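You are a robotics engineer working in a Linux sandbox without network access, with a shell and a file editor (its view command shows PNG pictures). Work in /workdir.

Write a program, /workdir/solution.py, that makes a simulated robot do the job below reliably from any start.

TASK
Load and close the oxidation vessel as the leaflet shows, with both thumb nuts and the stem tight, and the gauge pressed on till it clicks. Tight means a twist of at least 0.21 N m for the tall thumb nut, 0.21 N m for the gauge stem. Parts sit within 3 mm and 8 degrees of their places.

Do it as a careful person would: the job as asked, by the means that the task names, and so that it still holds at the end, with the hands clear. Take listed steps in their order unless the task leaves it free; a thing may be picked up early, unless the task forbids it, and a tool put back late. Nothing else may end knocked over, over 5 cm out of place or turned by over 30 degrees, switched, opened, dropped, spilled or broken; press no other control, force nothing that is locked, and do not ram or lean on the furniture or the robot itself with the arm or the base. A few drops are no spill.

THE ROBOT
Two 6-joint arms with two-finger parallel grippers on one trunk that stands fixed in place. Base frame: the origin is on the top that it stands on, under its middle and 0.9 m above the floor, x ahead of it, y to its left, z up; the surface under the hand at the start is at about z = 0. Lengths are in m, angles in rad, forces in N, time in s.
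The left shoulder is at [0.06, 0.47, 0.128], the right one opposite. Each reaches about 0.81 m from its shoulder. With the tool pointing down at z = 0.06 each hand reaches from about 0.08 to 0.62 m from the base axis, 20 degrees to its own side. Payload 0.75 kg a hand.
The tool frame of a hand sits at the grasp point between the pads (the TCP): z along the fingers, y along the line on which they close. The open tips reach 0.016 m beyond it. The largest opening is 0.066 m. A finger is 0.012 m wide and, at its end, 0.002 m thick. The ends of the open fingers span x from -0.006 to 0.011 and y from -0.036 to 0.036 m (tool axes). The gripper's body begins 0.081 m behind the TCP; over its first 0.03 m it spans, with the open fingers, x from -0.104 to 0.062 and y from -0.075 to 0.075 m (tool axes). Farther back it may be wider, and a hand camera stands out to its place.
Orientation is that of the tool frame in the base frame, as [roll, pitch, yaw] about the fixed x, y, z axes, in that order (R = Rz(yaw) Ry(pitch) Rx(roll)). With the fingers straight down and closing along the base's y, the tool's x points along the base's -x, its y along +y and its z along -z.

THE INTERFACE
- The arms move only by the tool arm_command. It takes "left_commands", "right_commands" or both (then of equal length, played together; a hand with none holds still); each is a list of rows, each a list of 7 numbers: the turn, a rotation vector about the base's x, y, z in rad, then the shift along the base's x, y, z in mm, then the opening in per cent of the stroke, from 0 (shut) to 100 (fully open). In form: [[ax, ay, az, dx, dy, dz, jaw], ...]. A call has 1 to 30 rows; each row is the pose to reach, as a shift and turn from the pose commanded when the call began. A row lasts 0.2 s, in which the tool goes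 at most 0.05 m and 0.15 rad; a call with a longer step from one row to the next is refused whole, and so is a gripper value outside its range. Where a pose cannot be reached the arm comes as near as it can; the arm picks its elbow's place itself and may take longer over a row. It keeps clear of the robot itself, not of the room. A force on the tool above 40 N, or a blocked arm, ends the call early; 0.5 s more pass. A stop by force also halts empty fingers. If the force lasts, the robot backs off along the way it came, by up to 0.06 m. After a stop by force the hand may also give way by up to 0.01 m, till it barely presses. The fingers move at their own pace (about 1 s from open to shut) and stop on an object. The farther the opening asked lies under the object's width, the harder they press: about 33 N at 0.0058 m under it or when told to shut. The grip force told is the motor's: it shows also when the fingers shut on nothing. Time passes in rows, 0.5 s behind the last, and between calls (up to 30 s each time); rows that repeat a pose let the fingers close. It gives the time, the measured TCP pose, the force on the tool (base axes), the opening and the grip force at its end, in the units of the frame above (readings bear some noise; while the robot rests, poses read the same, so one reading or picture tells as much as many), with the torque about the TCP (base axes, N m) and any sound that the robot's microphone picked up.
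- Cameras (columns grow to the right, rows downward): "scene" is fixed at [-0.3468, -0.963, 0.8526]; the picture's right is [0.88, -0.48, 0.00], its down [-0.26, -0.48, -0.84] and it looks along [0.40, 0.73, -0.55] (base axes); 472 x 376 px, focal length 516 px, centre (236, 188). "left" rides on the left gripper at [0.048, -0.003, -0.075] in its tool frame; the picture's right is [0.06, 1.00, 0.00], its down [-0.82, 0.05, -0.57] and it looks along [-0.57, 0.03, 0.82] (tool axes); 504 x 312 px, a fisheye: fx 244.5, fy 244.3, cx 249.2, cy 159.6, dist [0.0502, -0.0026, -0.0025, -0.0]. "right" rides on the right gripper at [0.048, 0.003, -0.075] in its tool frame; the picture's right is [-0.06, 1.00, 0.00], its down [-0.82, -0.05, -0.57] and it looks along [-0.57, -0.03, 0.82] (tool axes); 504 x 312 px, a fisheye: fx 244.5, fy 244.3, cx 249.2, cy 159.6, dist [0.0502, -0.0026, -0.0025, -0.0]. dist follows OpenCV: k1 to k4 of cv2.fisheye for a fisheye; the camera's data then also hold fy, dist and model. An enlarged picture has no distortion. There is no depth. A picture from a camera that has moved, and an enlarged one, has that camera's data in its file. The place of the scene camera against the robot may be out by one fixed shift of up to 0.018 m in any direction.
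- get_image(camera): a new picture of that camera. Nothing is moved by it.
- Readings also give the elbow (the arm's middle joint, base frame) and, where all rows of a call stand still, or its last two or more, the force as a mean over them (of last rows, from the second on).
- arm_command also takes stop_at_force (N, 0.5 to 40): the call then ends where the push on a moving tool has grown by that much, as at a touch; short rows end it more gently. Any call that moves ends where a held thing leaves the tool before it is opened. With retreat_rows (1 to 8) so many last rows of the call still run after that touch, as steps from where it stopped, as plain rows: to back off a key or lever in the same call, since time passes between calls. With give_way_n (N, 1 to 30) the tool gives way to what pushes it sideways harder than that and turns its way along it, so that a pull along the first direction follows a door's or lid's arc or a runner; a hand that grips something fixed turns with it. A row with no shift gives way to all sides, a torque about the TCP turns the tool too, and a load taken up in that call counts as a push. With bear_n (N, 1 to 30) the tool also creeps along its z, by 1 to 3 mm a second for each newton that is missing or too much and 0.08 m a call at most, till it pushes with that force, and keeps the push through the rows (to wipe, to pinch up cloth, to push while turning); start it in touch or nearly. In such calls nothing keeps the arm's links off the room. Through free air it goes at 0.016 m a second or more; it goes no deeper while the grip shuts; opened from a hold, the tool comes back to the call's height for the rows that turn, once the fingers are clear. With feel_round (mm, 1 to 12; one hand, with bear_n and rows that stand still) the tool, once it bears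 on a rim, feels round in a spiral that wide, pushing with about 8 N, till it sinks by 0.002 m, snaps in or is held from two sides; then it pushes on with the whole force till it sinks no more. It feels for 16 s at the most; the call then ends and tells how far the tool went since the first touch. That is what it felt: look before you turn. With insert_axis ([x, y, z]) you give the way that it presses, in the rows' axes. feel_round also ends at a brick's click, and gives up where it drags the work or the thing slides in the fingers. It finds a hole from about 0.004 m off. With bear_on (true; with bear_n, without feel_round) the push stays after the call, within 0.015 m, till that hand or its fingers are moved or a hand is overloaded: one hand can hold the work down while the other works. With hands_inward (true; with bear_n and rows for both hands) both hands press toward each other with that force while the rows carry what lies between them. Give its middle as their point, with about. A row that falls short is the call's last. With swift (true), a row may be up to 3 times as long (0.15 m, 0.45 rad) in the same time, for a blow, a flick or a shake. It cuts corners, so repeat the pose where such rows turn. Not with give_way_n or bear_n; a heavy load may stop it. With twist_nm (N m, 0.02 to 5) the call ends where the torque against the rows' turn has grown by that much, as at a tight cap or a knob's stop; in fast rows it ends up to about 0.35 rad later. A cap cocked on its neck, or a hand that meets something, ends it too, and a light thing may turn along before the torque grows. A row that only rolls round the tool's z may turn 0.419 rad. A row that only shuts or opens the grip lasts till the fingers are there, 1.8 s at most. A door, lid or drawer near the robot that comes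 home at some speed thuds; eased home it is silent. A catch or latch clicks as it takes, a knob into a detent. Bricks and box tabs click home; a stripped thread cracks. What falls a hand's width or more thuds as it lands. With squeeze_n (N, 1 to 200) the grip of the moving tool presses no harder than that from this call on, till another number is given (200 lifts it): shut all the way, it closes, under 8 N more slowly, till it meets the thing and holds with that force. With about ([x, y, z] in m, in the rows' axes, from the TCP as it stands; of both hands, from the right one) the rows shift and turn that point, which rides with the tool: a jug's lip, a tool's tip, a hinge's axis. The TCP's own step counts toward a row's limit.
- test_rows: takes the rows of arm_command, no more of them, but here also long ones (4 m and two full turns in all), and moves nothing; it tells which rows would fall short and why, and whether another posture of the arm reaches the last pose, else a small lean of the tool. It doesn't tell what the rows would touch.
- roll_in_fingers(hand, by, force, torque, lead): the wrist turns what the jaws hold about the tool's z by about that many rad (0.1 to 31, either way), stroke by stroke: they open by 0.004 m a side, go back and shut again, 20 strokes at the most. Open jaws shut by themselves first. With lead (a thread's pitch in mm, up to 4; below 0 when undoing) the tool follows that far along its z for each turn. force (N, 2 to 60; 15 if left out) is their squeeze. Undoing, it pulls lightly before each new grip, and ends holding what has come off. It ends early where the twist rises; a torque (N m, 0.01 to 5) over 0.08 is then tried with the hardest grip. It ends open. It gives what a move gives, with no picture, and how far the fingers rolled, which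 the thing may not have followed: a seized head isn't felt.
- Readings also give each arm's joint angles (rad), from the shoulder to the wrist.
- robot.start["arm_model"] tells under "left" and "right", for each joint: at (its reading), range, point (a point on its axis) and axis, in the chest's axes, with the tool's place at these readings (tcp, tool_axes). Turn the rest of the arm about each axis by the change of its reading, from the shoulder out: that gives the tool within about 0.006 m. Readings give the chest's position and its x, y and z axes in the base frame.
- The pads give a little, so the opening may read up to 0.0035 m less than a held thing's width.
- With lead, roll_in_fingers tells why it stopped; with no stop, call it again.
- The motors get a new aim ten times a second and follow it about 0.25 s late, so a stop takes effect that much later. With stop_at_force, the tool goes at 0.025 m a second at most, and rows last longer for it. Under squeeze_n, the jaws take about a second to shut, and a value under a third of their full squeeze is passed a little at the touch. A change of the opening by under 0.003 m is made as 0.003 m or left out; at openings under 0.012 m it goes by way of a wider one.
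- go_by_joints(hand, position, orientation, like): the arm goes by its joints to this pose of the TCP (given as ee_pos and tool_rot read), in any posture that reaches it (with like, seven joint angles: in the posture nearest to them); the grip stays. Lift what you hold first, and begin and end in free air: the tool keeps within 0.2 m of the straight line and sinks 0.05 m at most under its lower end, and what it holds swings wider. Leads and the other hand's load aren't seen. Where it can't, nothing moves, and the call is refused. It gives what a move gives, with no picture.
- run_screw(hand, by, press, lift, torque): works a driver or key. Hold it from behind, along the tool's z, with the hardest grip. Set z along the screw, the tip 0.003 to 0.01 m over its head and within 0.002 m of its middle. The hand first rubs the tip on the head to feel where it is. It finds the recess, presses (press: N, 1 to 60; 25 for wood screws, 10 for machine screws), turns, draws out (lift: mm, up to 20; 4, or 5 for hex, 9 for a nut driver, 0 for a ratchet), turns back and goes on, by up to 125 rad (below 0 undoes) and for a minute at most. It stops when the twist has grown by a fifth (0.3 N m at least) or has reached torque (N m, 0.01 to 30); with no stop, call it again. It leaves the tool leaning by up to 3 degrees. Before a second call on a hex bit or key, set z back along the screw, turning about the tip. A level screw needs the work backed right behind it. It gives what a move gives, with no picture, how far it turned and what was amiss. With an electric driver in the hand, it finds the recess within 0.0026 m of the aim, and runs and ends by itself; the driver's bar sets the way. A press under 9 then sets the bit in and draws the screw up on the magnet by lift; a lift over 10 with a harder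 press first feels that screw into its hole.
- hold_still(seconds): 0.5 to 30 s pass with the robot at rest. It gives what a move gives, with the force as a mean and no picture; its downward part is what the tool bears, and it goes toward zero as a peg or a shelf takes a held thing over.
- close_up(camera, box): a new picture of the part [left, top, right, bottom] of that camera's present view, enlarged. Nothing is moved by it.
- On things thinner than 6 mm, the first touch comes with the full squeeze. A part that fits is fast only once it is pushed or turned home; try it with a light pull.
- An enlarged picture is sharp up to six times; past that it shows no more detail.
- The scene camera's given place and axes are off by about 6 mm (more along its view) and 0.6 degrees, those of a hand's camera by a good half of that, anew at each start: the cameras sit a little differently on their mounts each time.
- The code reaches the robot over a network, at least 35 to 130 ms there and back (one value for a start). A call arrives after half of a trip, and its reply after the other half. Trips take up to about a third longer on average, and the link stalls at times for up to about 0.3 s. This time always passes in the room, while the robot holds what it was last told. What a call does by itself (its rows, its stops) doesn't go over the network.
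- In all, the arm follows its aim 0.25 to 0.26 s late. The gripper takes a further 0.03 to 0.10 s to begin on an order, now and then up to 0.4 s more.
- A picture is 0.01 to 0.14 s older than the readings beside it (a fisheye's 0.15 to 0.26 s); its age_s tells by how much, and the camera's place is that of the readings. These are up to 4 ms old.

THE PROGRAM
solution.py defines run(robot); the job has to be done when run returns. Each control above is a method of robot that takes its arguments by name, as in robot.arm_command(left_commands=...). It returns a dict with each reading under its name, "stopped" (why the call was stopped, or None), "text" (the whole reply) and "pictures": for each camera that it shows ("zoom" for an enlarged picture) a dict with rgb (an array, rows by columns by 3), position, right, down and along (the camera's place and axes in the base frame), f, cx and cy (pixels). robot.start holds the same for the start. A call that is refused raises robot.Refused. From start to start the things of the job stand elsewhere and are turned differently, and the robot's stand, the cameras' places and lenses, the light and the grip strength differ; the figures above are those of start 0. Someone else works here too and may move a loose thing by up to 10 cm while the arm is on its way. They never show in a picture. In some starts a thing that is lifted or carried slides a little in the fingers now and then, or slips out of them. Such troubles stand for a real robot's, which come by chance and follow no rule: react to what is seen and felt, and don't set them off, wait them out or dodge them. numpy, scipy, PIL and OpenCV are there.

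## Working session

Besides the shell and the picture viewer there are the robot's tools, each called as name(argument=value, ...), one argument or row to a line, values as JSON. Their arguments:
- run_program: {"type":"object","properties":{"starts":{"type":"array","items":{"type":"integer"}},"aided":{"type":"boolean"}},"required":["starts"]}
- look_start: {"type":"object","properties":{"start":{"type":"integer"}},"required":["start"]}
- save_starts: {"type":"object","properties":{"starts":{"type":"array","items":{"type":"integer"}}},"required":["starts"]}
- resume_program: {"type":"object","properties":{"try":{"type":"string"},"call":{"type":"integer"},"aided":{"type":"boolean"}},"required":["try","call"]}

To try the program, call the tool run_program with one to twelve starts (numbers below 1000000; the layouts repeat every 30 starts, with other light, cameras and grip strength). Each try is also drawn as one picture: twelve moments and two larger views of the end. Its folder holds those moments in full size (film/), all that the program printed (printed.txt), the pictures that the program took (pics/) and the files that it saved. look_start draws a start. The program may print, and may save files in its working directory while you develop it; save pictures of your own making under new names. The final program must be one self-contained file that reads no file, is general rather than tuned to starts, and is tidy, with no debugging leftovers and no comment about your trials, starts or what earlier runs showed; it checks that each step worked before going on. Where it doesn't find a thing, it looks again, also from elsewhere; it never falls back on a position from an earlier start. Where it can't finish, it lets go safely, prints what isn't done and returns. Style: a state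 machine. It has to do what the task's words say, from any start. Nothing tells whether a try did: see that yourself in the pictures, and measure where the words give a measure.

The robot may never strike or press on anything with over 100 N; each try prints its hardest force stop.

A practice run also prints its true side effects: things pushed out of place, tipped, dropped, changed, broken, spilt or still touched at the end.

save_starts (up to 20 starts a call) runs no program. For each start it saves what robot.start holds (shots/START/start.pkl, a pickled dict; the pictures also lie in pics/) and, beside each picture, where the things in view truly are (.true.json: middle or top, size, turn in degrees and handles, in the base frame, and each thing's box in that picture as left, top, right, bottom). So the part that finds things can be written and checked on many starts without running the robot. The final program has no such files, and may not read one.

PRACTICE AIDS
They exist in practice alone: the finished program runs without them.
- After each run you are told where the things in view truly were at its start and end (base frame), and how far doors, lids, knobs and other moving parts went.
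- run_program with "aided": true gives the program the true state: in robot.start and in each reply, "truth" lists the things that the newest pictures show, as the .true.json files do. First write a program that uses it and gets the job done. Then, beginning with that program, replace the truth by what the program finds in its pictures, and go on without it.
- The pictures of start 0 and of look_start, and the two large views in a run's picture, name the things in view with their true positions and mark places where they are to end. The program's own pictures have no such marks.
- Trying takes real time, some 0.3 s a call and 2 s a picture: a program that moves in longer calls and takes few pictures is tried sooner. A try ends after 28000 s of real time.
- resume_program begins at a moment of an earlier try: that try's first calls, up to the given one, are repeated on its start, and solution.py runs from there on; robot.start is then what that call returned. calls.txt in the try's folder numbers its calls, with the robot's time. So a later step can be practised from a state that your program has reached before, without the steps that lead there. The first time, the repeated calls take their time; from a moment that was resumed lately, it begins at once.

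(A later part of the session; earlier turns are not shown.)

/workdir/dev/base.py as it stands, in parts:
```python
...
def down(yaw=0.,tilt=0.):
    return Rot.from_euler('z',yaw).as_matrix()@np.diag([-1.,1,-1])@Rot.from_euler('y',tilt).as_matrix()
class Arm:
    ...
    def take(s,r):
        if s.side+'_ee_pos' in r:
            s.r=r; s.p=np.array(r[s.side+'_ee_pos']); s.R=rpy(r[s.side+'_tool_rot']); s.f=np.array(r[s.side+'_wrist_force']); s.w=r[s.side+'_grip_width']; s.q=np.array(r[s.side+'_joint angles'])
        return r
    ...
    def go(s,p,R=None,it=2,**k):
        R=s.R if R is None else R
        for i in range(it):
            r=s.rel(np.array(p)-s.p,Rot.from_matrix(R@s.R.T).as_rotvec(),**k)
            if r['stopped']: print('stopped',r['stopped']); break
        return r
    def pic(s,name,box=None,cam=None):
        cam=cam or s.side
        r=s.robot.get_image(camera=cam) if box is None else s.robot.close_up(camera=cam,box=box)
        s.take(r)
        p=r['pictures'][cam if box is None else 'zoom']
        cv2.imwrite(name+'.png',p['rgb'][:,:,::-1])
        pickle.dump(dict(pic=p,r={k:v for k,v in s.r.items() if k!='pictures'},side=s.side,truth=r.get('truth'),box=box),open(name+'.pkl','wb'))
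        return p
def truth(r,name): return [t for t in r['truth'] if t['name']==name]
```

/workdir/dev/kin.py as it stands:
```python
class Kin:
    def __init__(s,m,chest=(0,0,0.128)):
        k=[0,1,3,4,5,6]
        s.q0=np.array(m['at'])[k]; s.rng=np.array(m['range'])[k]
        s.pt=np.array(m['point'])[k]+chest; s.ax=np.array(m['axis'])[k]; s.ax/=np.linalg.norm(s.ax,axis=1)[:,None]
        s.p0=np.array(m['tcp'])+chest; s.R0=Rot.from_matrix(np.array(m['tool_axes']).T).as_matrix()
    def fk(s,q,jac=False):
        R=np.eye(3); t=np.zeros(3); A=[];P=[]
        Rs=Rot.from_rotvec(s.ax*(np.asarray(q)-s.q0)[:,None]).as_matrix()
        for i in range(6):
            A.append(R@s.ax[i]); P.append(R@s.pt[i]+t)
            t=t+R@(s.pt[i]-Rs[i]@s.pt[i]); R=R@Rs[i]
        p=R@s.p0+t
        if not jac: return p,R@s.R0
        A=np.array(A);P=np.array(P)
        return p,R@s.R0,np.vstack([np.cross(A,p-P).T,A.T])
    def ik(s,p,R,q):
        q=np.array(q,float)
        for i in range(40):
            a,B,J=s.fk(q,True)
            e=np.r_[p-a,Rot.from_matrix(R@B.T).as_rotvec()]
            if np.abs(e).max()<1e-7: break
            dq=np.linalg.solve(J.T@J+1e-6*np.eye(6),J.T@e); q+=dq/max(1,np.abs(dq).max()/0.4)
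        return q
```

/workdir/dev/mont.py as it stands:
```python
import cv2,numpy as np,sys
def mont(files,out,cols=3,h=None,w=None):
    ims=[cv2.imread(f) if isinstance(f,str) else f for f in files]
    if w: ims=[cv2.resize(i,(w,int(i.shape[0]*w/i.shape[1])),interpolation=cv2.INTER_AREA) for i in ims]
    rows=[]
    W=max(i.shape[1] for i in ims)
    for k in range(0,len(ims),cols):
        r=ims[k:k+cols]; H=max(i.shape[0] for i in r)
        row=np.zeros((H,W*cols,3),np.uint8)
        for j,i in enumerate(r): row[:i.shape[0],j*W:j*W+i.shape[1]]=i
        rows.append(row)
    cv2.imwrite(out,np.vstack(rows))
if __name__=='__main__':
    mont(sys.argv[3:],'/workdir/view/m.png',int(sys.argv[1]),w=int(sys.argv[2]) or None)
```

```bash
cd /workdir
cat > dev/base2.py <<'EOF'
CAMP=np.array([0.048,0,-0.075]); CAMA=np.array([-0.57,0,0.82])
def look(target,dist,yaw,tilt,off=0.35):
    """tool pose so that the camera sees target, 'off' rad above its axis"""
    R=down(yaw,tilt)
    a=np.arctan2(0.57,0.82)-off
    d=R@np.array([-np.sin(a),0,np.cos(a)])
    return np.array(target)-d*dist-R@CAMP,R
def box_for(A,target,half):
    R=A.R; c=A.p+R@CAMP; sg=1 if A.side=='left' else -1
    Rc=np.array([[0.06*sg,1,0],[-0.82,0.05*sg,-0.57],[-0.57,0.03*sg,0.82]])
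    v=Rc@R.T@(np.array(target)-c); th=np.arctan2(np.hypot(v[0],v[1]),v[2])
    u=np.array([249.2,159.6])+244.5*th*(1+.05*th*th)*v[:2]/np.hypot(v[0],v[1])
    h=244.5*half/np.linalg.norm(v)
    return [int(max(0,u[0]-h)),int(max(0,u[1]-h)),int(min(504,u[0]+h)),int(min(312,u[1]+h))]
EOF
cat dev/base.py dev/kin.py dev/base2.py > solution.py; cat >> solution.py <<'EOF'
def run(robot):
    t0=time.time()
    arms={s:Arm(robot,s) for s in('left','right')}
    pickle.dump({k:v for k,v in robot.start.items()},open('start.pkl','wb'))
    V={0:(0.235,-0.02),1:(0.255,0.0),7:(0.30,0.06)}
    c=truth(robot.start,'glass liner')[0]['centre']
    v=V[0] if abs(c[0]-.368)<.002 else V[1] if abs(c[0]-.298)<.002 else V[7]
    T=[*v,0.05]
    n=0
    for side in('right','left'):
        A=arms[side]; O=arms['left' if side=='right' else 'right']; sg=1 if side=='left' else -1
        O.take(A.r); A.take(O.r)
        O.go([0.25,-0.38*sg,0.28],down(),it=1); A.take(O.r)
        for dist,yaw,tilt in [(.22,0,0),(.22,0,0.3),(.22,0,-0.3),(.22,0,-0.6),(.22,-.8*sg,-0.6),(.22,-.8*sg,0),(.22,-.8*sg,.4),(.22,-1.6*sg,0),(.22,-2.4*sg,0),(.22,-1.6*sg,-.5),(.22,0,0),(.22,.8*sg,0),(.32,0,0),(.32,-1*sg,-.6),(.19,0,0)]:
            p,R=look(T,dist,yaw,tilt,0.3)
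            A.go(p,R,it=1,step=0.04,hold=2)
            A.pic('c%02d'%n,[122,0,382,200]); n+=1
    print('real',time.time()-t0)
EOF
```

```text
(no output)
```

run_program(
  starts=[0,1,7],
  aided=true,
)

```text
start 0: the program ran to its end; ended at 76 s after 62 calls; force stops 0; side effects: none; picture: runs/008_start0/film.png
truly, at the start (base frame, m): glass liner middle [0.368, -0.113, 0.042], turned 10.0 degrees; copper coil middle [0.3, 0.113, 0.037], turned -103.0 degrees; white liner cover middle [0.444, 0.242, 0.009], turned -85.0 degrees; hold-down spring middle [0.162, 0.303, 0.008], turned -74.0 degrees; black seal ring middle [0.081, 0.216, 0.018], turned -89.0 degrees; steel vessel head middle [0.276, -0.347, 0.025], turned 48.0 degrees; copper gasket middle [0.108, -0.165, 0.017], turned -81.0 degrees; tall thumb nut middle [0.08, -0.042, 0.016], turned 87.0 degrees; tall thumb nut middle [0.328, -0.041, 0.012], turned -37.0 degrees; gauge stem middle [0.327, -0.196, 0.012], turned -126.0 degrees; pressure gauge middle [0.215, -0.136, 0.02], turned 123.0 degrees; leaflet middle [0.55, -0.171, 0.133], turned -99.0 degrees; rib board middle [0.082, 0.156, 0.008], turned -89.0 degrees; peg board middle [0.106, -0.153, 0.011], turned -81.0 degrees
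truly, at the end (base frame, m): glass liner middle [0.368, -0.113, 0.042], turned 10.0 degrees; copper coil middle [0.3, 0.113, 0.037], turned -103.0 degrees; white liner cover middle [0.444, 0.242, 0.009], turned -85.0 degrees; hold-down spring middle [0.162, 0.303, 0.008], turned -74.0 degrees; black seal ring middle [0.081, 0.216, 0.018], turned -89.0 degrees; steel vessel head middle [0.276, -0.347, 0.025], turned 48.0 degrees; steel washer middle [0.083, 0.096, 0.017], turned -89.0 degrees; copper gasket middle [0.108, -0.165, 0.017], turned -81.0 degrees; tall thumb nut middle [0.08, -0.042, 0.016], turned 87.0 degrees; tall thumb nut middle [0.328, -0.041, 0.012], turned -37.0 degrees; gauge stem middle [0.327, -0.196, 0.012], turned -126.0 degrees; pressure gauge middle [0.215, -0.136, 0.02], turned 123.0 degrees; peg board middle [0.106, -0.153, 0.011], turned -81.0 degrees; rib board middle [0.082, 0.156, 0.008], turned -89.0 degrees; leaflet middle [0.55, -0.171, 0.133], turned -99.0 degrees; black ball cup middle [0.15, -0.65, 0.006], turned -90.0 degrees
real 122.68415760993958

start 1: the program ran to its end; ended at 73 s after 62 calls; force stops 0; side effects: none; picture: runs/008_start1/film.png
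truly, at the start (base frame, m): glass liner middle [0.298, -0.161, 0.042], turned 103.0 degrees; copper coil middle [0.305, 0.19, 0.037], turned -3.0 degrees; white liner cover middle [0.315, 0.086, 0.009], turned 5.0 degrees; hold-down spring middle [0.377, 0.071, 0.008], turned -152.0 degrees; black seal ring middle [0.147, 0.203, 0.018], turned -85.0 degrees; steel vessel head middle [0.272, -0.282, 0.025], turned 10.0 degrees; steel washer middle [0.154, 0.133, 0.017], turned -85.0 degrees; steel washer middle [0.158, 0.083, 0.017], turned -85.0 degrees; copper gasket middle [0.091, -0.261, 0.017], turned -80.0 degrees; tall thumb nut middle [0.11, -0.075, 0.012], turned 42.0 degrees; tall thumb nut middle [0.047, -0.217, 0.017], turned -103.0 degrees; gauge stem middle [0.386, 0.001, 0.012], turned 81.0 degrees; pressure gauge middle [0.139, -0.16, 0.02], turned 156.0 degrees; rib board middle [0.153, 0.143, 0.008], turned -85.0 degrees; leaflet middle [0.551, -0.076, 0.133], turned -81.0 degrees; peg board middle [0.088, -0.249, 0.011], turned -80.0 degrees
truly, at the end (base frame, m): glass liner middle [0.298, -0.161, 0.042], turned 103.0 degrees; copper coil middle [0.305, 0.19, 0.037], turned -3.0 degrees; white liner cover middle [0.315, 0.086, 0.009], turned 5.0 degrees; hold-down spring middle [0.377, 0.071, 0.008], turned -152.0 degrees; black seal ring middle [0.147, 0.203, 0.018], turned -85.0 degrees; steel vessel head middle [0.272, -0.282, 0.025], turned 10.0 degrees; steel washer middle [0.154, 0.133, 0.017], turned -85.0 degrees; steel washer middle [0.158, 0.083, 0.017], turned -85.0 degrees; copper gasket middle [0.091, -0.261, 0.017], turned -80.0 degrees; tall thumb nut middle [0.11, -0.075, 0.012], turned 42.0 degrees; tall thumb nut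 middle [0.047, -0.217, 0.017], turned -103.0 degrees; gauge stem middle [0.386, 0.001, 0.012], turned 81.0 degrees; pressure gauge middle [0.139, -0.16, 0.02], turned 156.0 degrees; peg board middle [0.088, -0.249, 0.011], turned -80.0 degrees; rib board middle [0.153, 0.143, 0.008], turned -85.0 degrees; leaflet middle [0.551, -0.076, 0.133], turned -81.0 degrees
real 116.09953379631042

start 7: the program ran to its end; ended at 64 s after 62 calls; force stops 0; side effects: none; picture: runs/008_start7/film.png
truly, at the start (base frame, m): glass liner middle [0.54, 0.223, 0.042], turned -28.0 degrees; copper coil middle [0.346, 0.366, 0.037], turned 0.0 degrees; white liner cover middle [0.367, 0.28, 0.009], turned -92.0 degrees; hold-down spring middle [0.339, 0.194, 0.008], turned 78.0 degrees; black seal ring middle [0.191, 0.32, 0.018], turned -71.0 degrees; steel vessel head middle [0.336, -0.196, 0.025], turned 101.0 degrees; steel washer middle [0.213, 0.254, 0.017], turned -71.0 degrees; steel washer middle [0.23, 0.207, 0.017], turned -71.0 degrees; copper gasket middle [0.136, -0.121, 0.017], turned -113.0 degrees; tall thumb nut middle [0.356, -0.042, 0.012], turned -143.0 degrees; tall thumb nut middle [0.229, 0.085, 0.014], turned 153.0 degrees; gauge stem middle [0.415, 0.091, 0.012], turned -91.0 degrees; pressure gauge middle [0.066, -0.222, 0.02], turned 68.0 degrees; peg board middle [0.141, -0.11, 0.011], turned -113.0 degrees; rib board middle [0.21, 0.264, 0.008], turned -71.0 degrees; leaflet middle [0.664, -0.066, 0.133], turned -92.0 degrees
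truly, at the end (base frame, m): glass liner middle [0.54, 0.223, 0.042], turned -28.0 degrees; copper coil middle [0.346, 0.366, 0.037], turned 0.0 degrees; white liner cover middle [0.367, 0.28, 0.009], turned -92.0 degrees; hold-down spring middle [0.339, 0.194, 0.008], turned 78.0 degrees; black seal ring middle [0.191, 0.32, 0.018], turned -71.0 degrees; steel vessel head middle [0.336, -0.196, 0.025], turned 101.0 degrees; steel washer middle [0.213, 0.254, 0.017], turned -71.0 degrees; steel washer middle [0.23, 0.207, 0.017], turned -71.0 degrees; copper gasket middle [0.136, -0.121, 0.017], turned -113.0 degrees; tall thumb nut middle [0.356, -0.042, 0.012], turned -143.0 degrees; tall thumb nut middle [0.229, 0.085, 0.014], turned 153.0 degrees; gauge stem middle [0.415, 0.091, 0.012], turned -91.0 degrees; pressure gauge middle [0.066, -0.222, 0.02], turned 68.0 degrees; peg board middle [0.141, -0.11, 0.011], turned -113.0 degrees; rib board middle [0.21, 0.264, 0.008], turned -71.0 degrees; black ball cup middle [0.25, -0.55, 0.006], turned -90.0 degrees
real 106.30679392814636
```

```bash
cd /workdir; ls runs; python3 dev/mont.py 6 260 runs/008_start0/c??.png
```

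```text
003_start0
004_start0
005_start0
006_start0
007_start0
008_start0
008_start1
008_start7
```

View /workdir/view/m.png

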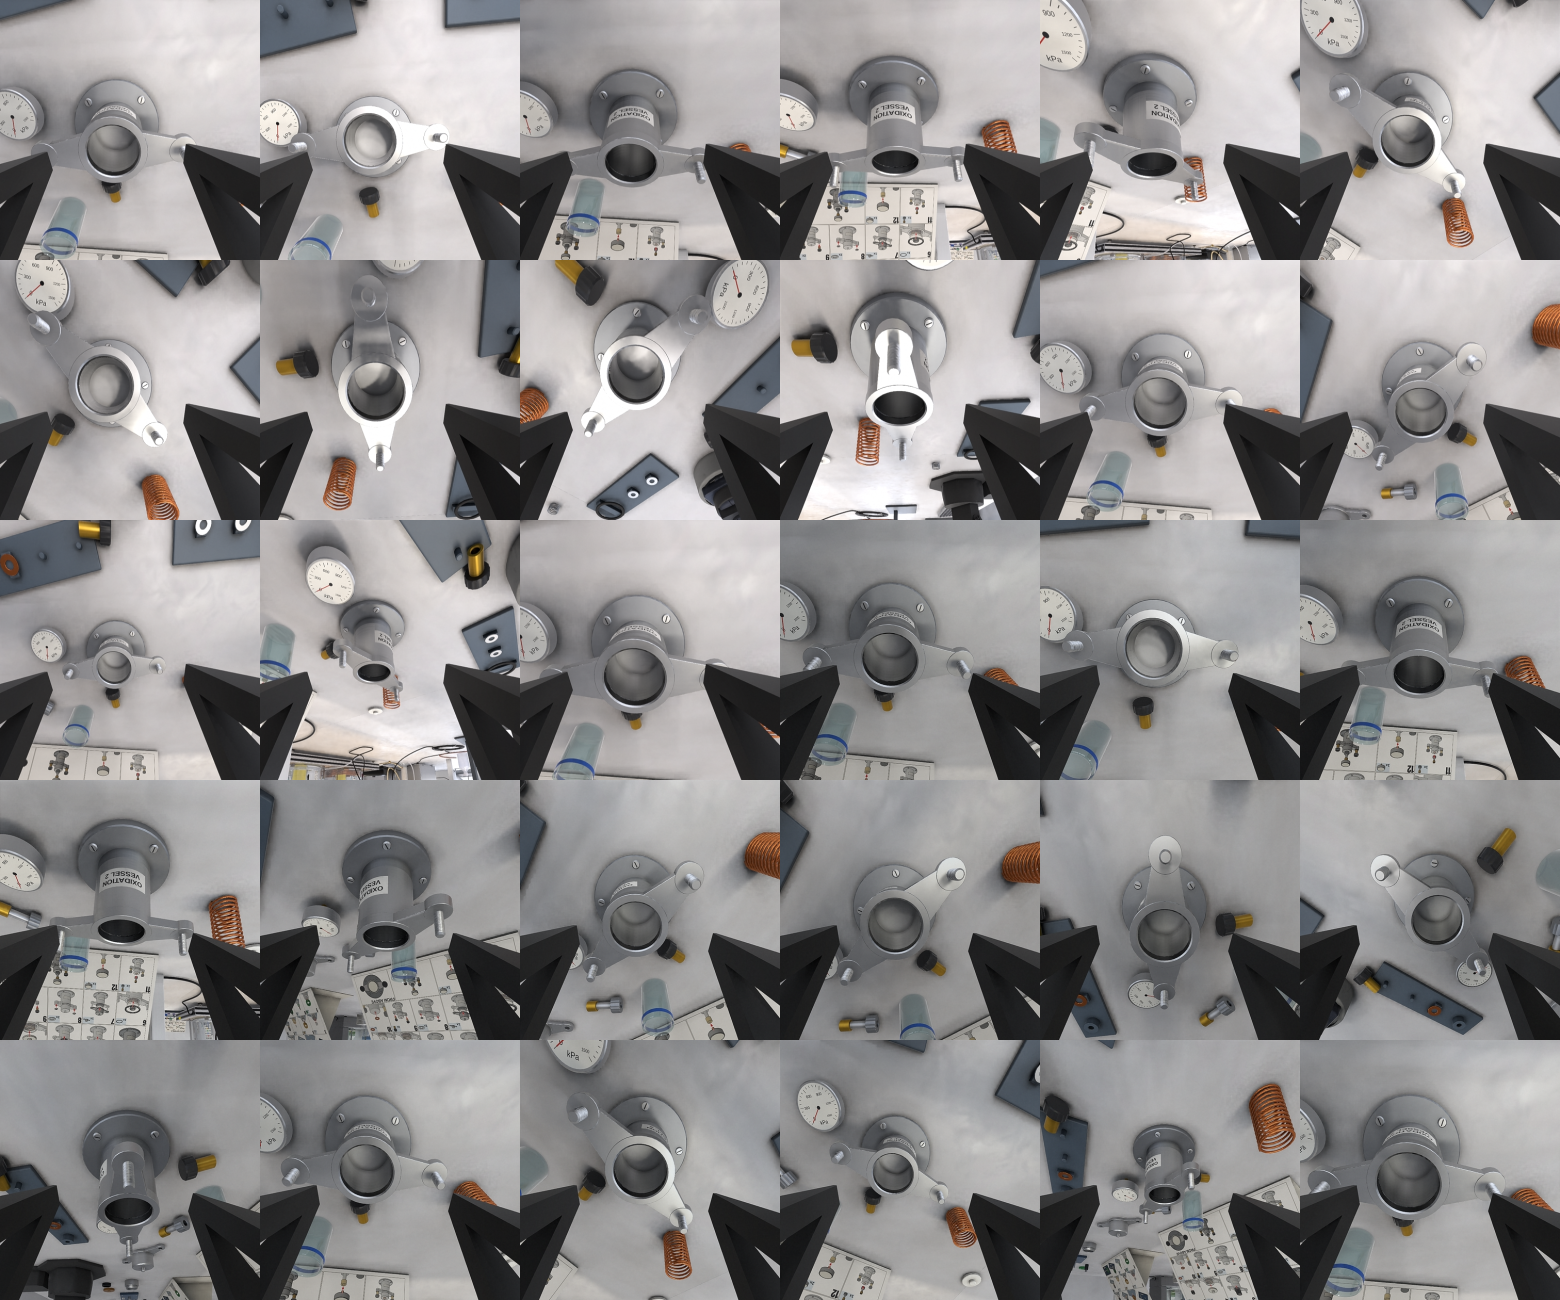

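```bash
cd /workdir; python3 dev/mont.py 3 0 runs/008_start0/c{03,21,24}.png; python3 - <<'EOF'
import pickle,numpy as np
np.set_printoptions(precision=4,suppress=True)
for n in ('03','21','24'):
    d=pickle.load(open(f'/workdir/runs/008_start0/c{n}.pkl','rb')); print({k:v for k,v in d['pic'].items() if k!='rgb'})
EOF
```

```text
{'position': array([ 0.0614, -0.0185,  0.191 ]), 'right': array([0.0393, 0.9981, 0.047 ]), 'down': array([ 0.3469, -0.0577,  0.9361]), 'along': array([ 0.9371, -0.0204, -0.3486]), 'f': 375.2, 'cx': 245.2, 'cy': 373.2, 'age_s': 0.201}
{'position': array([0.2098, 0.0032, 0.2664]), 'right': array([0.6681, 0.744 , 0.0091]), 'down': array([ 0.6628, -0.6007,  0.4471]), 'along': array([ 0.3381, -0.2927, -0.8944]), 'f': 375.2, 'cx': 245.2, 'cy': 373.2, 'age_s': 0.211}
{'position': array([0.2364, 0.1367, 0.1991]), 'right': array([ 0.9995,  0.0248, -0.0195]), 'down': array([ 0.0288, -0.4609,  0.887 ]), 'along': array([ 0.0131, -0.8871, -0.4614]), 'f': 375.2, 'cx': 245.2, 'cy': 373.2, 'age_s': 0.198}
```

View /workdir/view/m.png

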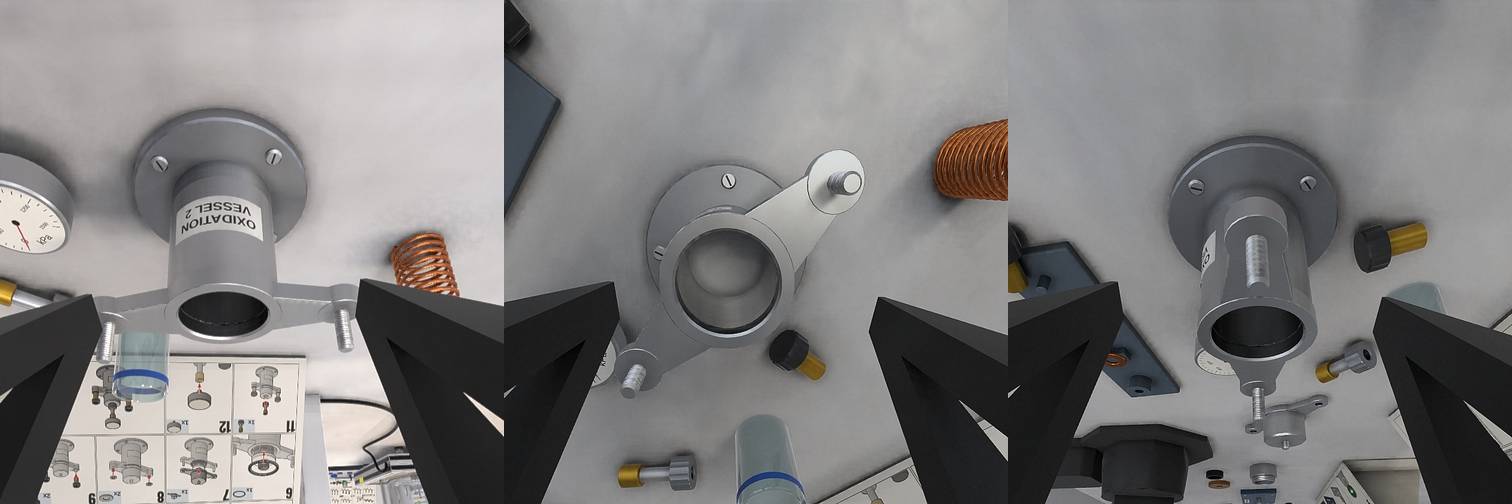

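```bash
cd /workdir; cat > dev/vis0.py <<'EOF'
import numpy as np, cv2, pickle
from scipy.spatial.transform import Rotation as Rot
from scipy.optimize import least_squares
np.set_printoptions(precision=4,suppress=True,linewidth=200)
class View:
    def __init__(s,p):
        s.rgb=p['rgb']; s.c=np.array(p['position'],float)
        s.R=Rot.from_matrix(np.array([p['right'],p['down'],p['along']])).as_matrix()
        s.f=p['f']; s.k=p.get('dist'); s.o=np.array([p['cx'],p['cy']])-0.5
        g=cv2.GaussianBlur(np.sqrt(s.rgb.astype(np.float32)*255+200),(0,0),0.8)
        s.g=g
    def proj(s,P):
        v=(P-s.c)@s.R.T
        if s.k is None: return s.o+s.f*v[...,:2]/v[...,2:]
        r=np.hypot(v[...,0],v[...,1])+1e-12; t=np.arctan2(r,v[...,2])
        return s.o+s.f*(t*(1+s.k[0]*t**2+s.k[1]*t**4+s.k[2]*t**6)/r)[...,None]*v[...,:2]
    def ray(s,uv):
        a=(np.asarray(uv,float)-s.o)/s.f
        d=np.concatenate([a,np.ones(a.shape[:-1]+(1,))],-1)
        return d@s.R/np.linalg.norm(d,axis=-1,keepdims=True)
    def hit(s,uv,z):
        d=s.ray(uv); return s.c+d*((z-s.c[2])/d[...,2:])
def load(f):
    d=pickle.load(open(f,'rb')); v=View(d['pic']); v.d=d; return v
def tri(vs,uvs):
    A=np.zeros((3,3));b=np.zeros(3)
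    for v,u in zip(vs,uvs):
        d=v.ray(u); M=np.eye(3)-np.outer(d,d); A+=M; b+=M@v.c
    return np.linalg.solve(A,b)
EOF
python3 - <<'EOF'
exec(open('/workdir/dev/vis0.py').read())
a,b,c=[load(f'/workdir/runs/008_start0/c{n}.pkl') for n in ('03','21','24')]
print('studL',tri([a,b,c],[(347,349),(347,183),(249,281)]),tri([b,c],[(347,183),(249,281)]))
print('studR',tri([a,b,c],[(106,358),(127,388),(251,420)]),tri([b,c],[(127,388),(251,420)]))
print('bore',tri([a,b,c],[(224,314),(224,281),(250,327)]),tri([b,c],[(224,281),(250,327)]))
print('screw',tri([a,b,c],[(274,157),(224,181),(188,187)]),tri([b,c],[(224,181),(188,187)]))
print(b.hit(np.array([[171,281],[278,281],[158,281],[302,182],[362,182],[224,181],[155,254],[224,164]]),0.095))
print(b.hit(np.array([[224,181],[155,254],[224,164],[143,240]]),0.008))
EOF
```

```text
studL [0.2379 0.0328 0.1122] [0.2374 0.0334 0.1082]
studR [ 0.2408 -0.0946  0.112 ] [ 0.2408 -0.0935  0.1131]
bore [ 0.2386 -0.0304  0.0875] [ 0.2382 -0.0312  0.0833]
screw [ 0.2043 -0.0008  0.0171] [ 0.2027 -0.0032  0.0093]
[[ 0.2175 -0.0466  0.095 ]
 [ 0.25   -0.0104  0.095 ]
 [ 0.2135 -0.051   0.095 ]
 [ 0.2256  0.0225  0.095 ]
 [ 0.242   0.0408  0.095 ]
 [ 0.2041 -0.0009  0.095 ]
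 [ 0.2046 -0.0431  0.095 ]
 [ 0.1997  0.0033  0.095 ]]
[[ 0.2012 -0.003   0.008 ]
 [ 0.202  -0.0666  0.008 ]
 [ 0.1946  0.0033  0.008 ]
 [ 0.1908 -0.0658  0.008 ]]
```

```bash
cd /workdir; cat > dev/vis1.py <<'EOF'
exec(open('/workdir/dev/vis0.py').read())
def circ(x,y,z,r,step=0.002,a0=0,a1=2*np.pi):
    n=max(8,int((a1-a0)*r/step)); a=a0+(a1-a0)*(np.arange(n)+.5)/n
    return np.c_[x+r*np.cos(a),y+r*np.sin(a),np.full(n,z)],np.c_[-np.sin(a),np.cos(a),np.zeros(n)]
def circn(x,y,z,r,n,a0=0,a1=2*np.pi):
    a=a0+(a1-a0)*(np.arange(n)+.5)/n
    return np.c_[x+r*np.cos(a),y+r*np.sin(a),np.full(n,z)],np.c_[-np.sin(a),np.cos(a),np.zeros(n)]
def wall(x,y,z0,z1,r,n,eye):
    d=np.hypot(eye[0]-x,eye[1]-y); b=np.arctan2(eye[1]-y,eye[0]-x); h=np.arccos(min(1,r/d))
    z=z0+(z1-z0)*(np.arange(n)+.5)/n
    P=np.vstack([np.c_[np.full(n,x+r*np.cos(a)),np.full(n,y+r*np.sin(a)),z] for a in (b+h,b-h)])
    return P,np.tile([0,0,1.],(2*n,1))
def hidden(P,eye,solids,eps=0.0006):
    D=eye-P; out=np.zeros(len(P),bool)
    a=D[:,0]**2+D[:,1]**2+1e-15
    for x,y,z0,z1,r in solids:
        px,py=P[:,0]-x,P[:,1]-y
        b=(px*D[:,0]+py*D[:,1])/a; disc=b*b-(px*px+py*py-(r-eps)**2)/a
        s=np.sqrt(np.maximum(disc,0))
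        dz=np.where(np.abs(D[:,2])<1e-9,1e-9,D[:,2]); t0=(z0+eps-P[:,2])/dz; t1=(z1-eps-P[:,2])/dz
        out|=(disc>0)&(np.maximum(np.maximum(-b-s,np.minimum(t0,t1)),0)<np.minimum(np.minimum(-b+s,np.maximum(t0,t1)),1))
    return out
def normals(v,P,T):
    u=v.proj(P); t=v.proj(P+T*1e-4)-u; t/=np.linalg.norm(t,axis=1,keepdims=True)+1e-12
    return u,np.c_[t[:,1],-t[:,0]]
def profiles(v,u,n,W):
    s=np.arange(-W-1,W+1.01,0.5,dtype=np.float32)
    t=np.c_[-n[:,1],n[:,0]]; acc=0
    for k in (-1.2,0,1.2):
        X=(u[:,0:1]+k*t[:,0:1]+n[:,0:1]*s).astype(np.float32); Y=(u[:,1:]+k*t[:,1:]+n[:,1:]*s).astype(np.float32)
        acc=acc+cv2.remap(v.g,X,Y,cv2.INTER_LINEAR,borderMode=cv2.BORDER_REPLICATE)
    g=np.linalg.norm(acc[:,2:]-acc[:,:-2],axis=2)/3/1.73
    return s[1:-1],g
def pick(v,u,n,W):
    s,g=profiles(v,u,n,W)
    pk=np.zeros_like(g); pk[:,1:-1]=np.where((g[:,1:-1]>=g[:,:-2])&(g[:,1:-1]>g[:,2:]),g[:,1:-1],0)
    sc=np.minimum(pk,12)*np.exp(-0.5*(s/(W*0.6))**2)
    i=np.clip(sc.argmax(1),1,len(s)-2); r=np.arange(len(u))
    a,b,c=g[r,i-1],g[r,i],g[r,i+1]
    d=s[i]+0.5*np.clip(0.5*(a-c)/(a-2*b+c-1e-9),-1,1)
    w=np.clip((pk[r,i]-1.5)/5,0,1)
    return d,w
def fingermask(v):
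    g=v.rgb.max(2); m=(g<62).astype(np.uint8); m=cv2.morphologyEx(m,cv2.MORPH_OPEN,np.ones((5,5),np.uint8))
    n,l=cv2.connectedComponents(m); ids=set(l[-1])-{0}
    m=np.isin(l,list(ids)).astype(np.uint8)
    return cv2.dilate(m,np.ones((15,15),np.uint8))>0
def inview(v,u):
    h,w=v.rgb.shape[:2]; ok=(u[:,0]>3)&(u[:,0]<w-4)&(u[:,1]>3)&(u[:,1]<h-4)
    if not hasattr(v,'mask'): v.mask=fingermask(v)
    i=np.clip(np.round(u),0,[w-1,h-1]).astype(int)
    return ok&~v.mask[i[:,1],i[:,0]]
def draw(v,u,sc=1,col=(0,255,0),im=None):
    if im is None: im=cv2.resize(v.rgb[:,:,::-1],None,fx=sc,fy=sc,interpolation=cv2.INTER_CUBIC)
    for p in u:
        x,y=np.round((p+.5)*sc-.5).astype(int)
        if 0<=x<im.shape[1] and 0<=y<im.shape[0]: im[y,x]=col
    return im
def coarse(v,u,n,W):
    gx=cv2.Sobel(v.g,cv2.CV_32F,1,0)/8; gy=cv2.Sobel(v.g,cv2.CV_32F,0,1)/8
    a=(gx*gx).mean(2);b=(gx*gy).mean(2);c=(gy*gy).mean(2); m=np.sqrt(a+c)+1e-6; w=np.minimum(m,6)/m**2
    A=cv2.GaussianBlur((a-c)*w,(0,0),1.5);B=cv2.GaussianBlur(2*b*w,(0,0),1.5)
    A=np.pad(A,W+1);B=np.pad(B,W+1); S=0
    for p,k in zip(np.round(u).astype(int)+1,n):
        S=S+A[p[1]:p[1]+2*W+1,p[0]:p[0]+2*W+1]*(k[0]**2-k[1]**2)+B[p[1]:p[1]+2*W+1,p[0]:p[0]+2*W+1]*2*k[0]*k[1]
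    y,x=np.unravel_index(S.argmax(),S.shape)
    return np.array([x-W,y-W]),S.max()/len(u)
EOF
cat > dev/ba1.py <<'EOF'
exec(open('/workdir/dev/vis1.py').read())
import sys,glob
from mont import mont
D0=dict(Rf=.055,zf=.008,Rb=.030,Ri=.0245,zr=.085,ys=.063,Rbo=.014,ze=.085,Rs=.004,zs=.110,Rsc=.045,rsc=.0045,zsc=.009)
names=list(D0)
def vessel(D,eye):
    L=[circn(0,0,D['zf'],D['Rf'],90),circn(0,0,0.0003,D['Rf'],90),circn(0,0,D['zr'],D['Ri'],70),circn(0,0,D['zr'],D['Rb'],70),wall(0,0,.012,D['zr']-.012,D['Rb'],16,eye)]
    S=[(0,0,0,D['zf'],D['Rf']),(0,0,0,D['zr'],D['Rb'])]
    for s in(1,-1):
        y=s*D['ys']
        L+=[circn(0,y,D['ze'],D['Rbo'],24,-.2 if s>0 else np.pi-.2,np.pi+.2 if s>0 else 2*np.pi+.2),circn(0,y,D['zs'],D['Rs']-.0005,14),wall(0,y,D['ze']+.002,D['zs']-.002,D['Rs'],8,eye)]
        S+=[(0,y,D['ze']-.010,D['ze'],D['Rbo']),(0,y,0.08,D['zs'],D['Rs'])]+[(0,s*k,D['ze']-.010,D['ze']-.001,r) for k,r in((.03,.018),(.04,.016),(.05,.014))]
        for t in(1,-1): L.append(circn(s*D['Rsc']*.7071,t*D['Rsc']*.7071,D['zsc'],D['rsc'],14))
    return np.vstack([l[0] for l in L]),np.vstack([l[1] for l in L]),S
def world(x,P): return P@Rot.from_rotvec(x[3:6]).as_matrix().T+x[:3]
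def eye_of(x,v): return Rot.from_rotvec(x[3:6]).as_matrix().T@(v.c-x[:3])
def corr(v,x,D,W):
    e=eye_of(x,v); P,T,S=vessel(D,e); R=Rot.from_rotvec(x[3:6]).as_matrix()
    u,n=normals(v,world(x,P),T@R.T); ok=~hidden(P,e,S)&inview(v,u)
    if W==0: return u[ok],n[ok]
    d,w=pick(v,u,n,W); w=w*ok
    return u+n*d[:,None],n,w,e
def fit1(v,x,D,Ws):
    for W in Ws:
        m,n,w,e=corr(v,x,D,W); P=vessel(D,e)[0]; k=w>0
        f=lambda y: np.r_[((v.proj(world(y,P[k]))-m[k])*n[k]).sum(1)*np.sqrt(w[k]),y[3:5]*10]
        r=least_squares(f,x,loss='cauchy',f_scale=max(.4,W/5),x_scale=[1,1,1,10,10,10],max_nfev=8); x=r.x
    return x,r.cost/k.sum(),w.sum()
def init(v,x,D,W=50):
    best=None
    for dz in(-.008,0,.008):
      for yaw in(-.05,0,.05):
        y=x.copy(); y[5]+=yaw; a=x[:3]+[0,0,.05]-v.c; y[:3]+=dz*a/np.linalg.norm(a)
        u,n=corr(v,y,D,0); s,sc=coarse(v,u,n,W)
        if best is None or sc>best[0]: best=sc,y,s
    sc,y,s=best; c=y[:3]+[0,0,.05]; y[:3]+=v.c+v.ray(v.proj(c)+s)*np.linalg.norm(c-v.c)-c
    return y
if __name__=='__main__':
    V=[load(f) for f in sorted(glob.glob('/workdir/runs/008_start0/c??.pkl'))]
    D=dict(D0); X=[fit1(v,init(v,np.array([.239,-.031,0,0,0,0.02]),D),D,[6,5,4])[0] for v in V]
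    for W in(5,4,3,3,2,2,2):
        C=[corr(v,x,D,W) for v,x in zip(V,X)]
        def f(d):
            DD=dict(zip(names,d)); out=[]
            for v,x,(m,n,w,e) in zip(V,X,C):
                k=w>0; P=vessel(DD,e)[0][k]
                g=lambda y:((v.proj(world(y,P))-m[k])*n[k]).sum(1)*np.sqrt(w[k])
                r=g(x); J=np.array([(g(x+1e-6*np.eye(6)[i])-r)/1e-6 for i in range(6)]).T
                ww=1/(1+(r/(W/3))**2); r=r-J@np.linalg.lstsq(J*np.sqrt(ww)[:,None],r*np.sqrt(ww),rcond=None)[0]; out.append(r)
            return np.r_[np.concatenate(out),(DD['ys']-D0['ys'])*1e5]
        r=least_squares(f,np.array([D[k] for k in names]),loss='cauchy',f_scale=W/4,diff_step=1e-4,max_nfev=4); D=dict(zip(names,r.x))
        X=[fit1(v,x,D,[W,W])[0] for v,x in zip(V,X)]
        print(W,{k:round(float(a)*1000,2) for k,a in D.items()})
    for x in X: print(np.round(x[:3]*1000,1),np.round(np.degrees(x[3:]),2))
    pickle.dump((D,X),open('/workdir/view/ba1.pkl','wb'))
    mont([draw(V[i],corr(V[i],X[i],D,0)[0],2)[100:900,150:850] for i in(3,21,24,7)],'/workdir/view/m.png',2)
EOF
cd dev; time python3 ba1.py
```

```text
5 {'Rf': 54.42, 'zf': 7.19, 'Rb': 30.41, 'Ri': 24.39, 'zr': 85.49, 'ys': 63.01, 'Rbo': 13.17, 'ze': 85.83, 'Rs': 3.82, 'zs': 109.83, 'Rsc': 45.06, 'rsc': 4.15, 'zsc': 8.59}
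4 {'Rf': 54.08, 'zf': 6.82, 'Rb': 30.61, 'Ri': 24.3, 'zr': 85.86, 'ys': 63.01, 'Rbo': 12.71, 'ze': 86.3, 'Rs': 3.79, 'zs': 109.68, 'Rsc': 44.88, 'rsc': 4.04, 'zsc': 8.5}
3 {'Rf': 53.9, 'zf': 6.68, 'Rb': 30.73, 'Ri': 24.25, 'zr': 86.09, 'ys': 63.01, 'Rbo': 12.44, 'ze': 86.63, 'Rs': 3.8, 'zs': 109.76, 'Rsc': 44.75, 'rsc': 4.04, 'zsc': 8.45}
3 {'Rf': 53.75, 'zf': 6.64, 'Rb': 30.83, 'Ri': 24.2, 'zr': 86.23, 'ys': 63.0, 'Rbo': 12.26, 'ze': 86.88, 'Rs': 3.78, 'zs': 109.81, 'Rsc': 44.67, 'rsc': 4.03, 'zsc': 8.41}
2 {'Rf': 53.69, 'zf': 6.76, 'Rb': 30.93, 'Ri': 24.14, 'zr': 86.34, 'ys': 63.0, 'Rbo': 12.16, 'ze': 87.07, 'Rs': 3.79, 'zs': 109.97, 'Rsc': 44.61, 'rsc': 4.06, 'zsc': 8.36}
2 {'Rf': 53.64, 'zf': 6.84, 'Rb': 31.02, 'Ri': 24.08, 'zr': 86.43, 'ys': 63.0, 'Rbo': 12.12, 'ze': 87.18, 'Rs': 3.81, 'zs': 110.05, 'Rsc': 44.56, 'rsc': 4.09, 'zsc': 8.34}
2 {'Rf': 53.59, 'zf': 6.87, 'Rb': 31.07, 'Ri': 24.08, 'zr': 86.48, 'ys': 63.0, 'Rbo': 12.08, 'ze': 87.25, 'Rs': 3.82, 'zs': 110.13, 'Rsc': 44.52, 'rsc': 4.13, 'zsc': 8.4}
[245.5 -37.6  -9.2] [-0.87 -1.92  0.52]
[244.2 -39.6   1.9] [-1.77 -1.72  0.59]
[243.  -35.3   3. ] [-0.6  -1.44 -1.06]
[241.9 -32.5   4.3] [-0.06 -0.59 -0.86]
[244.6 -33.9   3.7] [ 0.05 -1.44 -1.15]
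[249.6 -36.4  -9.6] [-0.14 -1.89 -1.54]
[244.1 -38.7   2.2] [-1.46 -0.31 -0.96]
[250.4 -33.4   0.7] [ 0.64 -1.42 -0.63]
[249.9 -30.1  -8.5] [-0.14 -0.54 -0.61]
[245.2 -34.3  -2.9] [-0.67 -0.04  0.18]
[245.6 -37.3  -8.8] [-0.8  -2.    0.33]
[240.3 -36.4  -8.6] [-2.26 -0.79 -1.47]
[246.9 -38.7   1.5] [-1.58 -2.59 -1.52]
[249.2 -34.7   3.1] [-0.05 -1.3  -0.96]
[244.8 -36.9  -8.2] [-0.72 -1.67 -2.04]
[231.8 -31.9 -10.4] [-0.94  1.2   1.76]
[234.2 -32.8   4.9] [-1.32  0.71  0.85]
[230.3 -28.4  -4.9] [-1.21  2.48  0.47]
[231.9 -25.   -6.9] [-1.34  2.11 -1.6 ]
[233.8 -24.7  -6.3] [-0.52  3.35  2.1 ]
[230.2 -32.5 -13.2] [-0.02  2.14  2.23]
[234.1 -33.5   5. ] [-1.61  0.72  0.75]
[230.4 -32.4  -9.1] [-2.04  2.57  1.49]
[230.9 -32.1   0.9] [-2.27  3.01  1.64]
[237.8 -33.3   2.6] [-1.52  1.95  2.22]
[231.5 -31.8 -10.9] [-0.89  1.07  1.48]
[231.9 -30.6 -12.1] [0.04 2.11 0.39]
[233.  -32.3 -15.3] [-0.46  1.72 -1.07]
[232.5 -25.1  -7. ] [-0.1   2.93  2.21]
[232.7 -31.7  -8.9] [-0.83  1.18  2.17]
real	0m19.352s
user	0m20.697s
sys	0m0.895s
```

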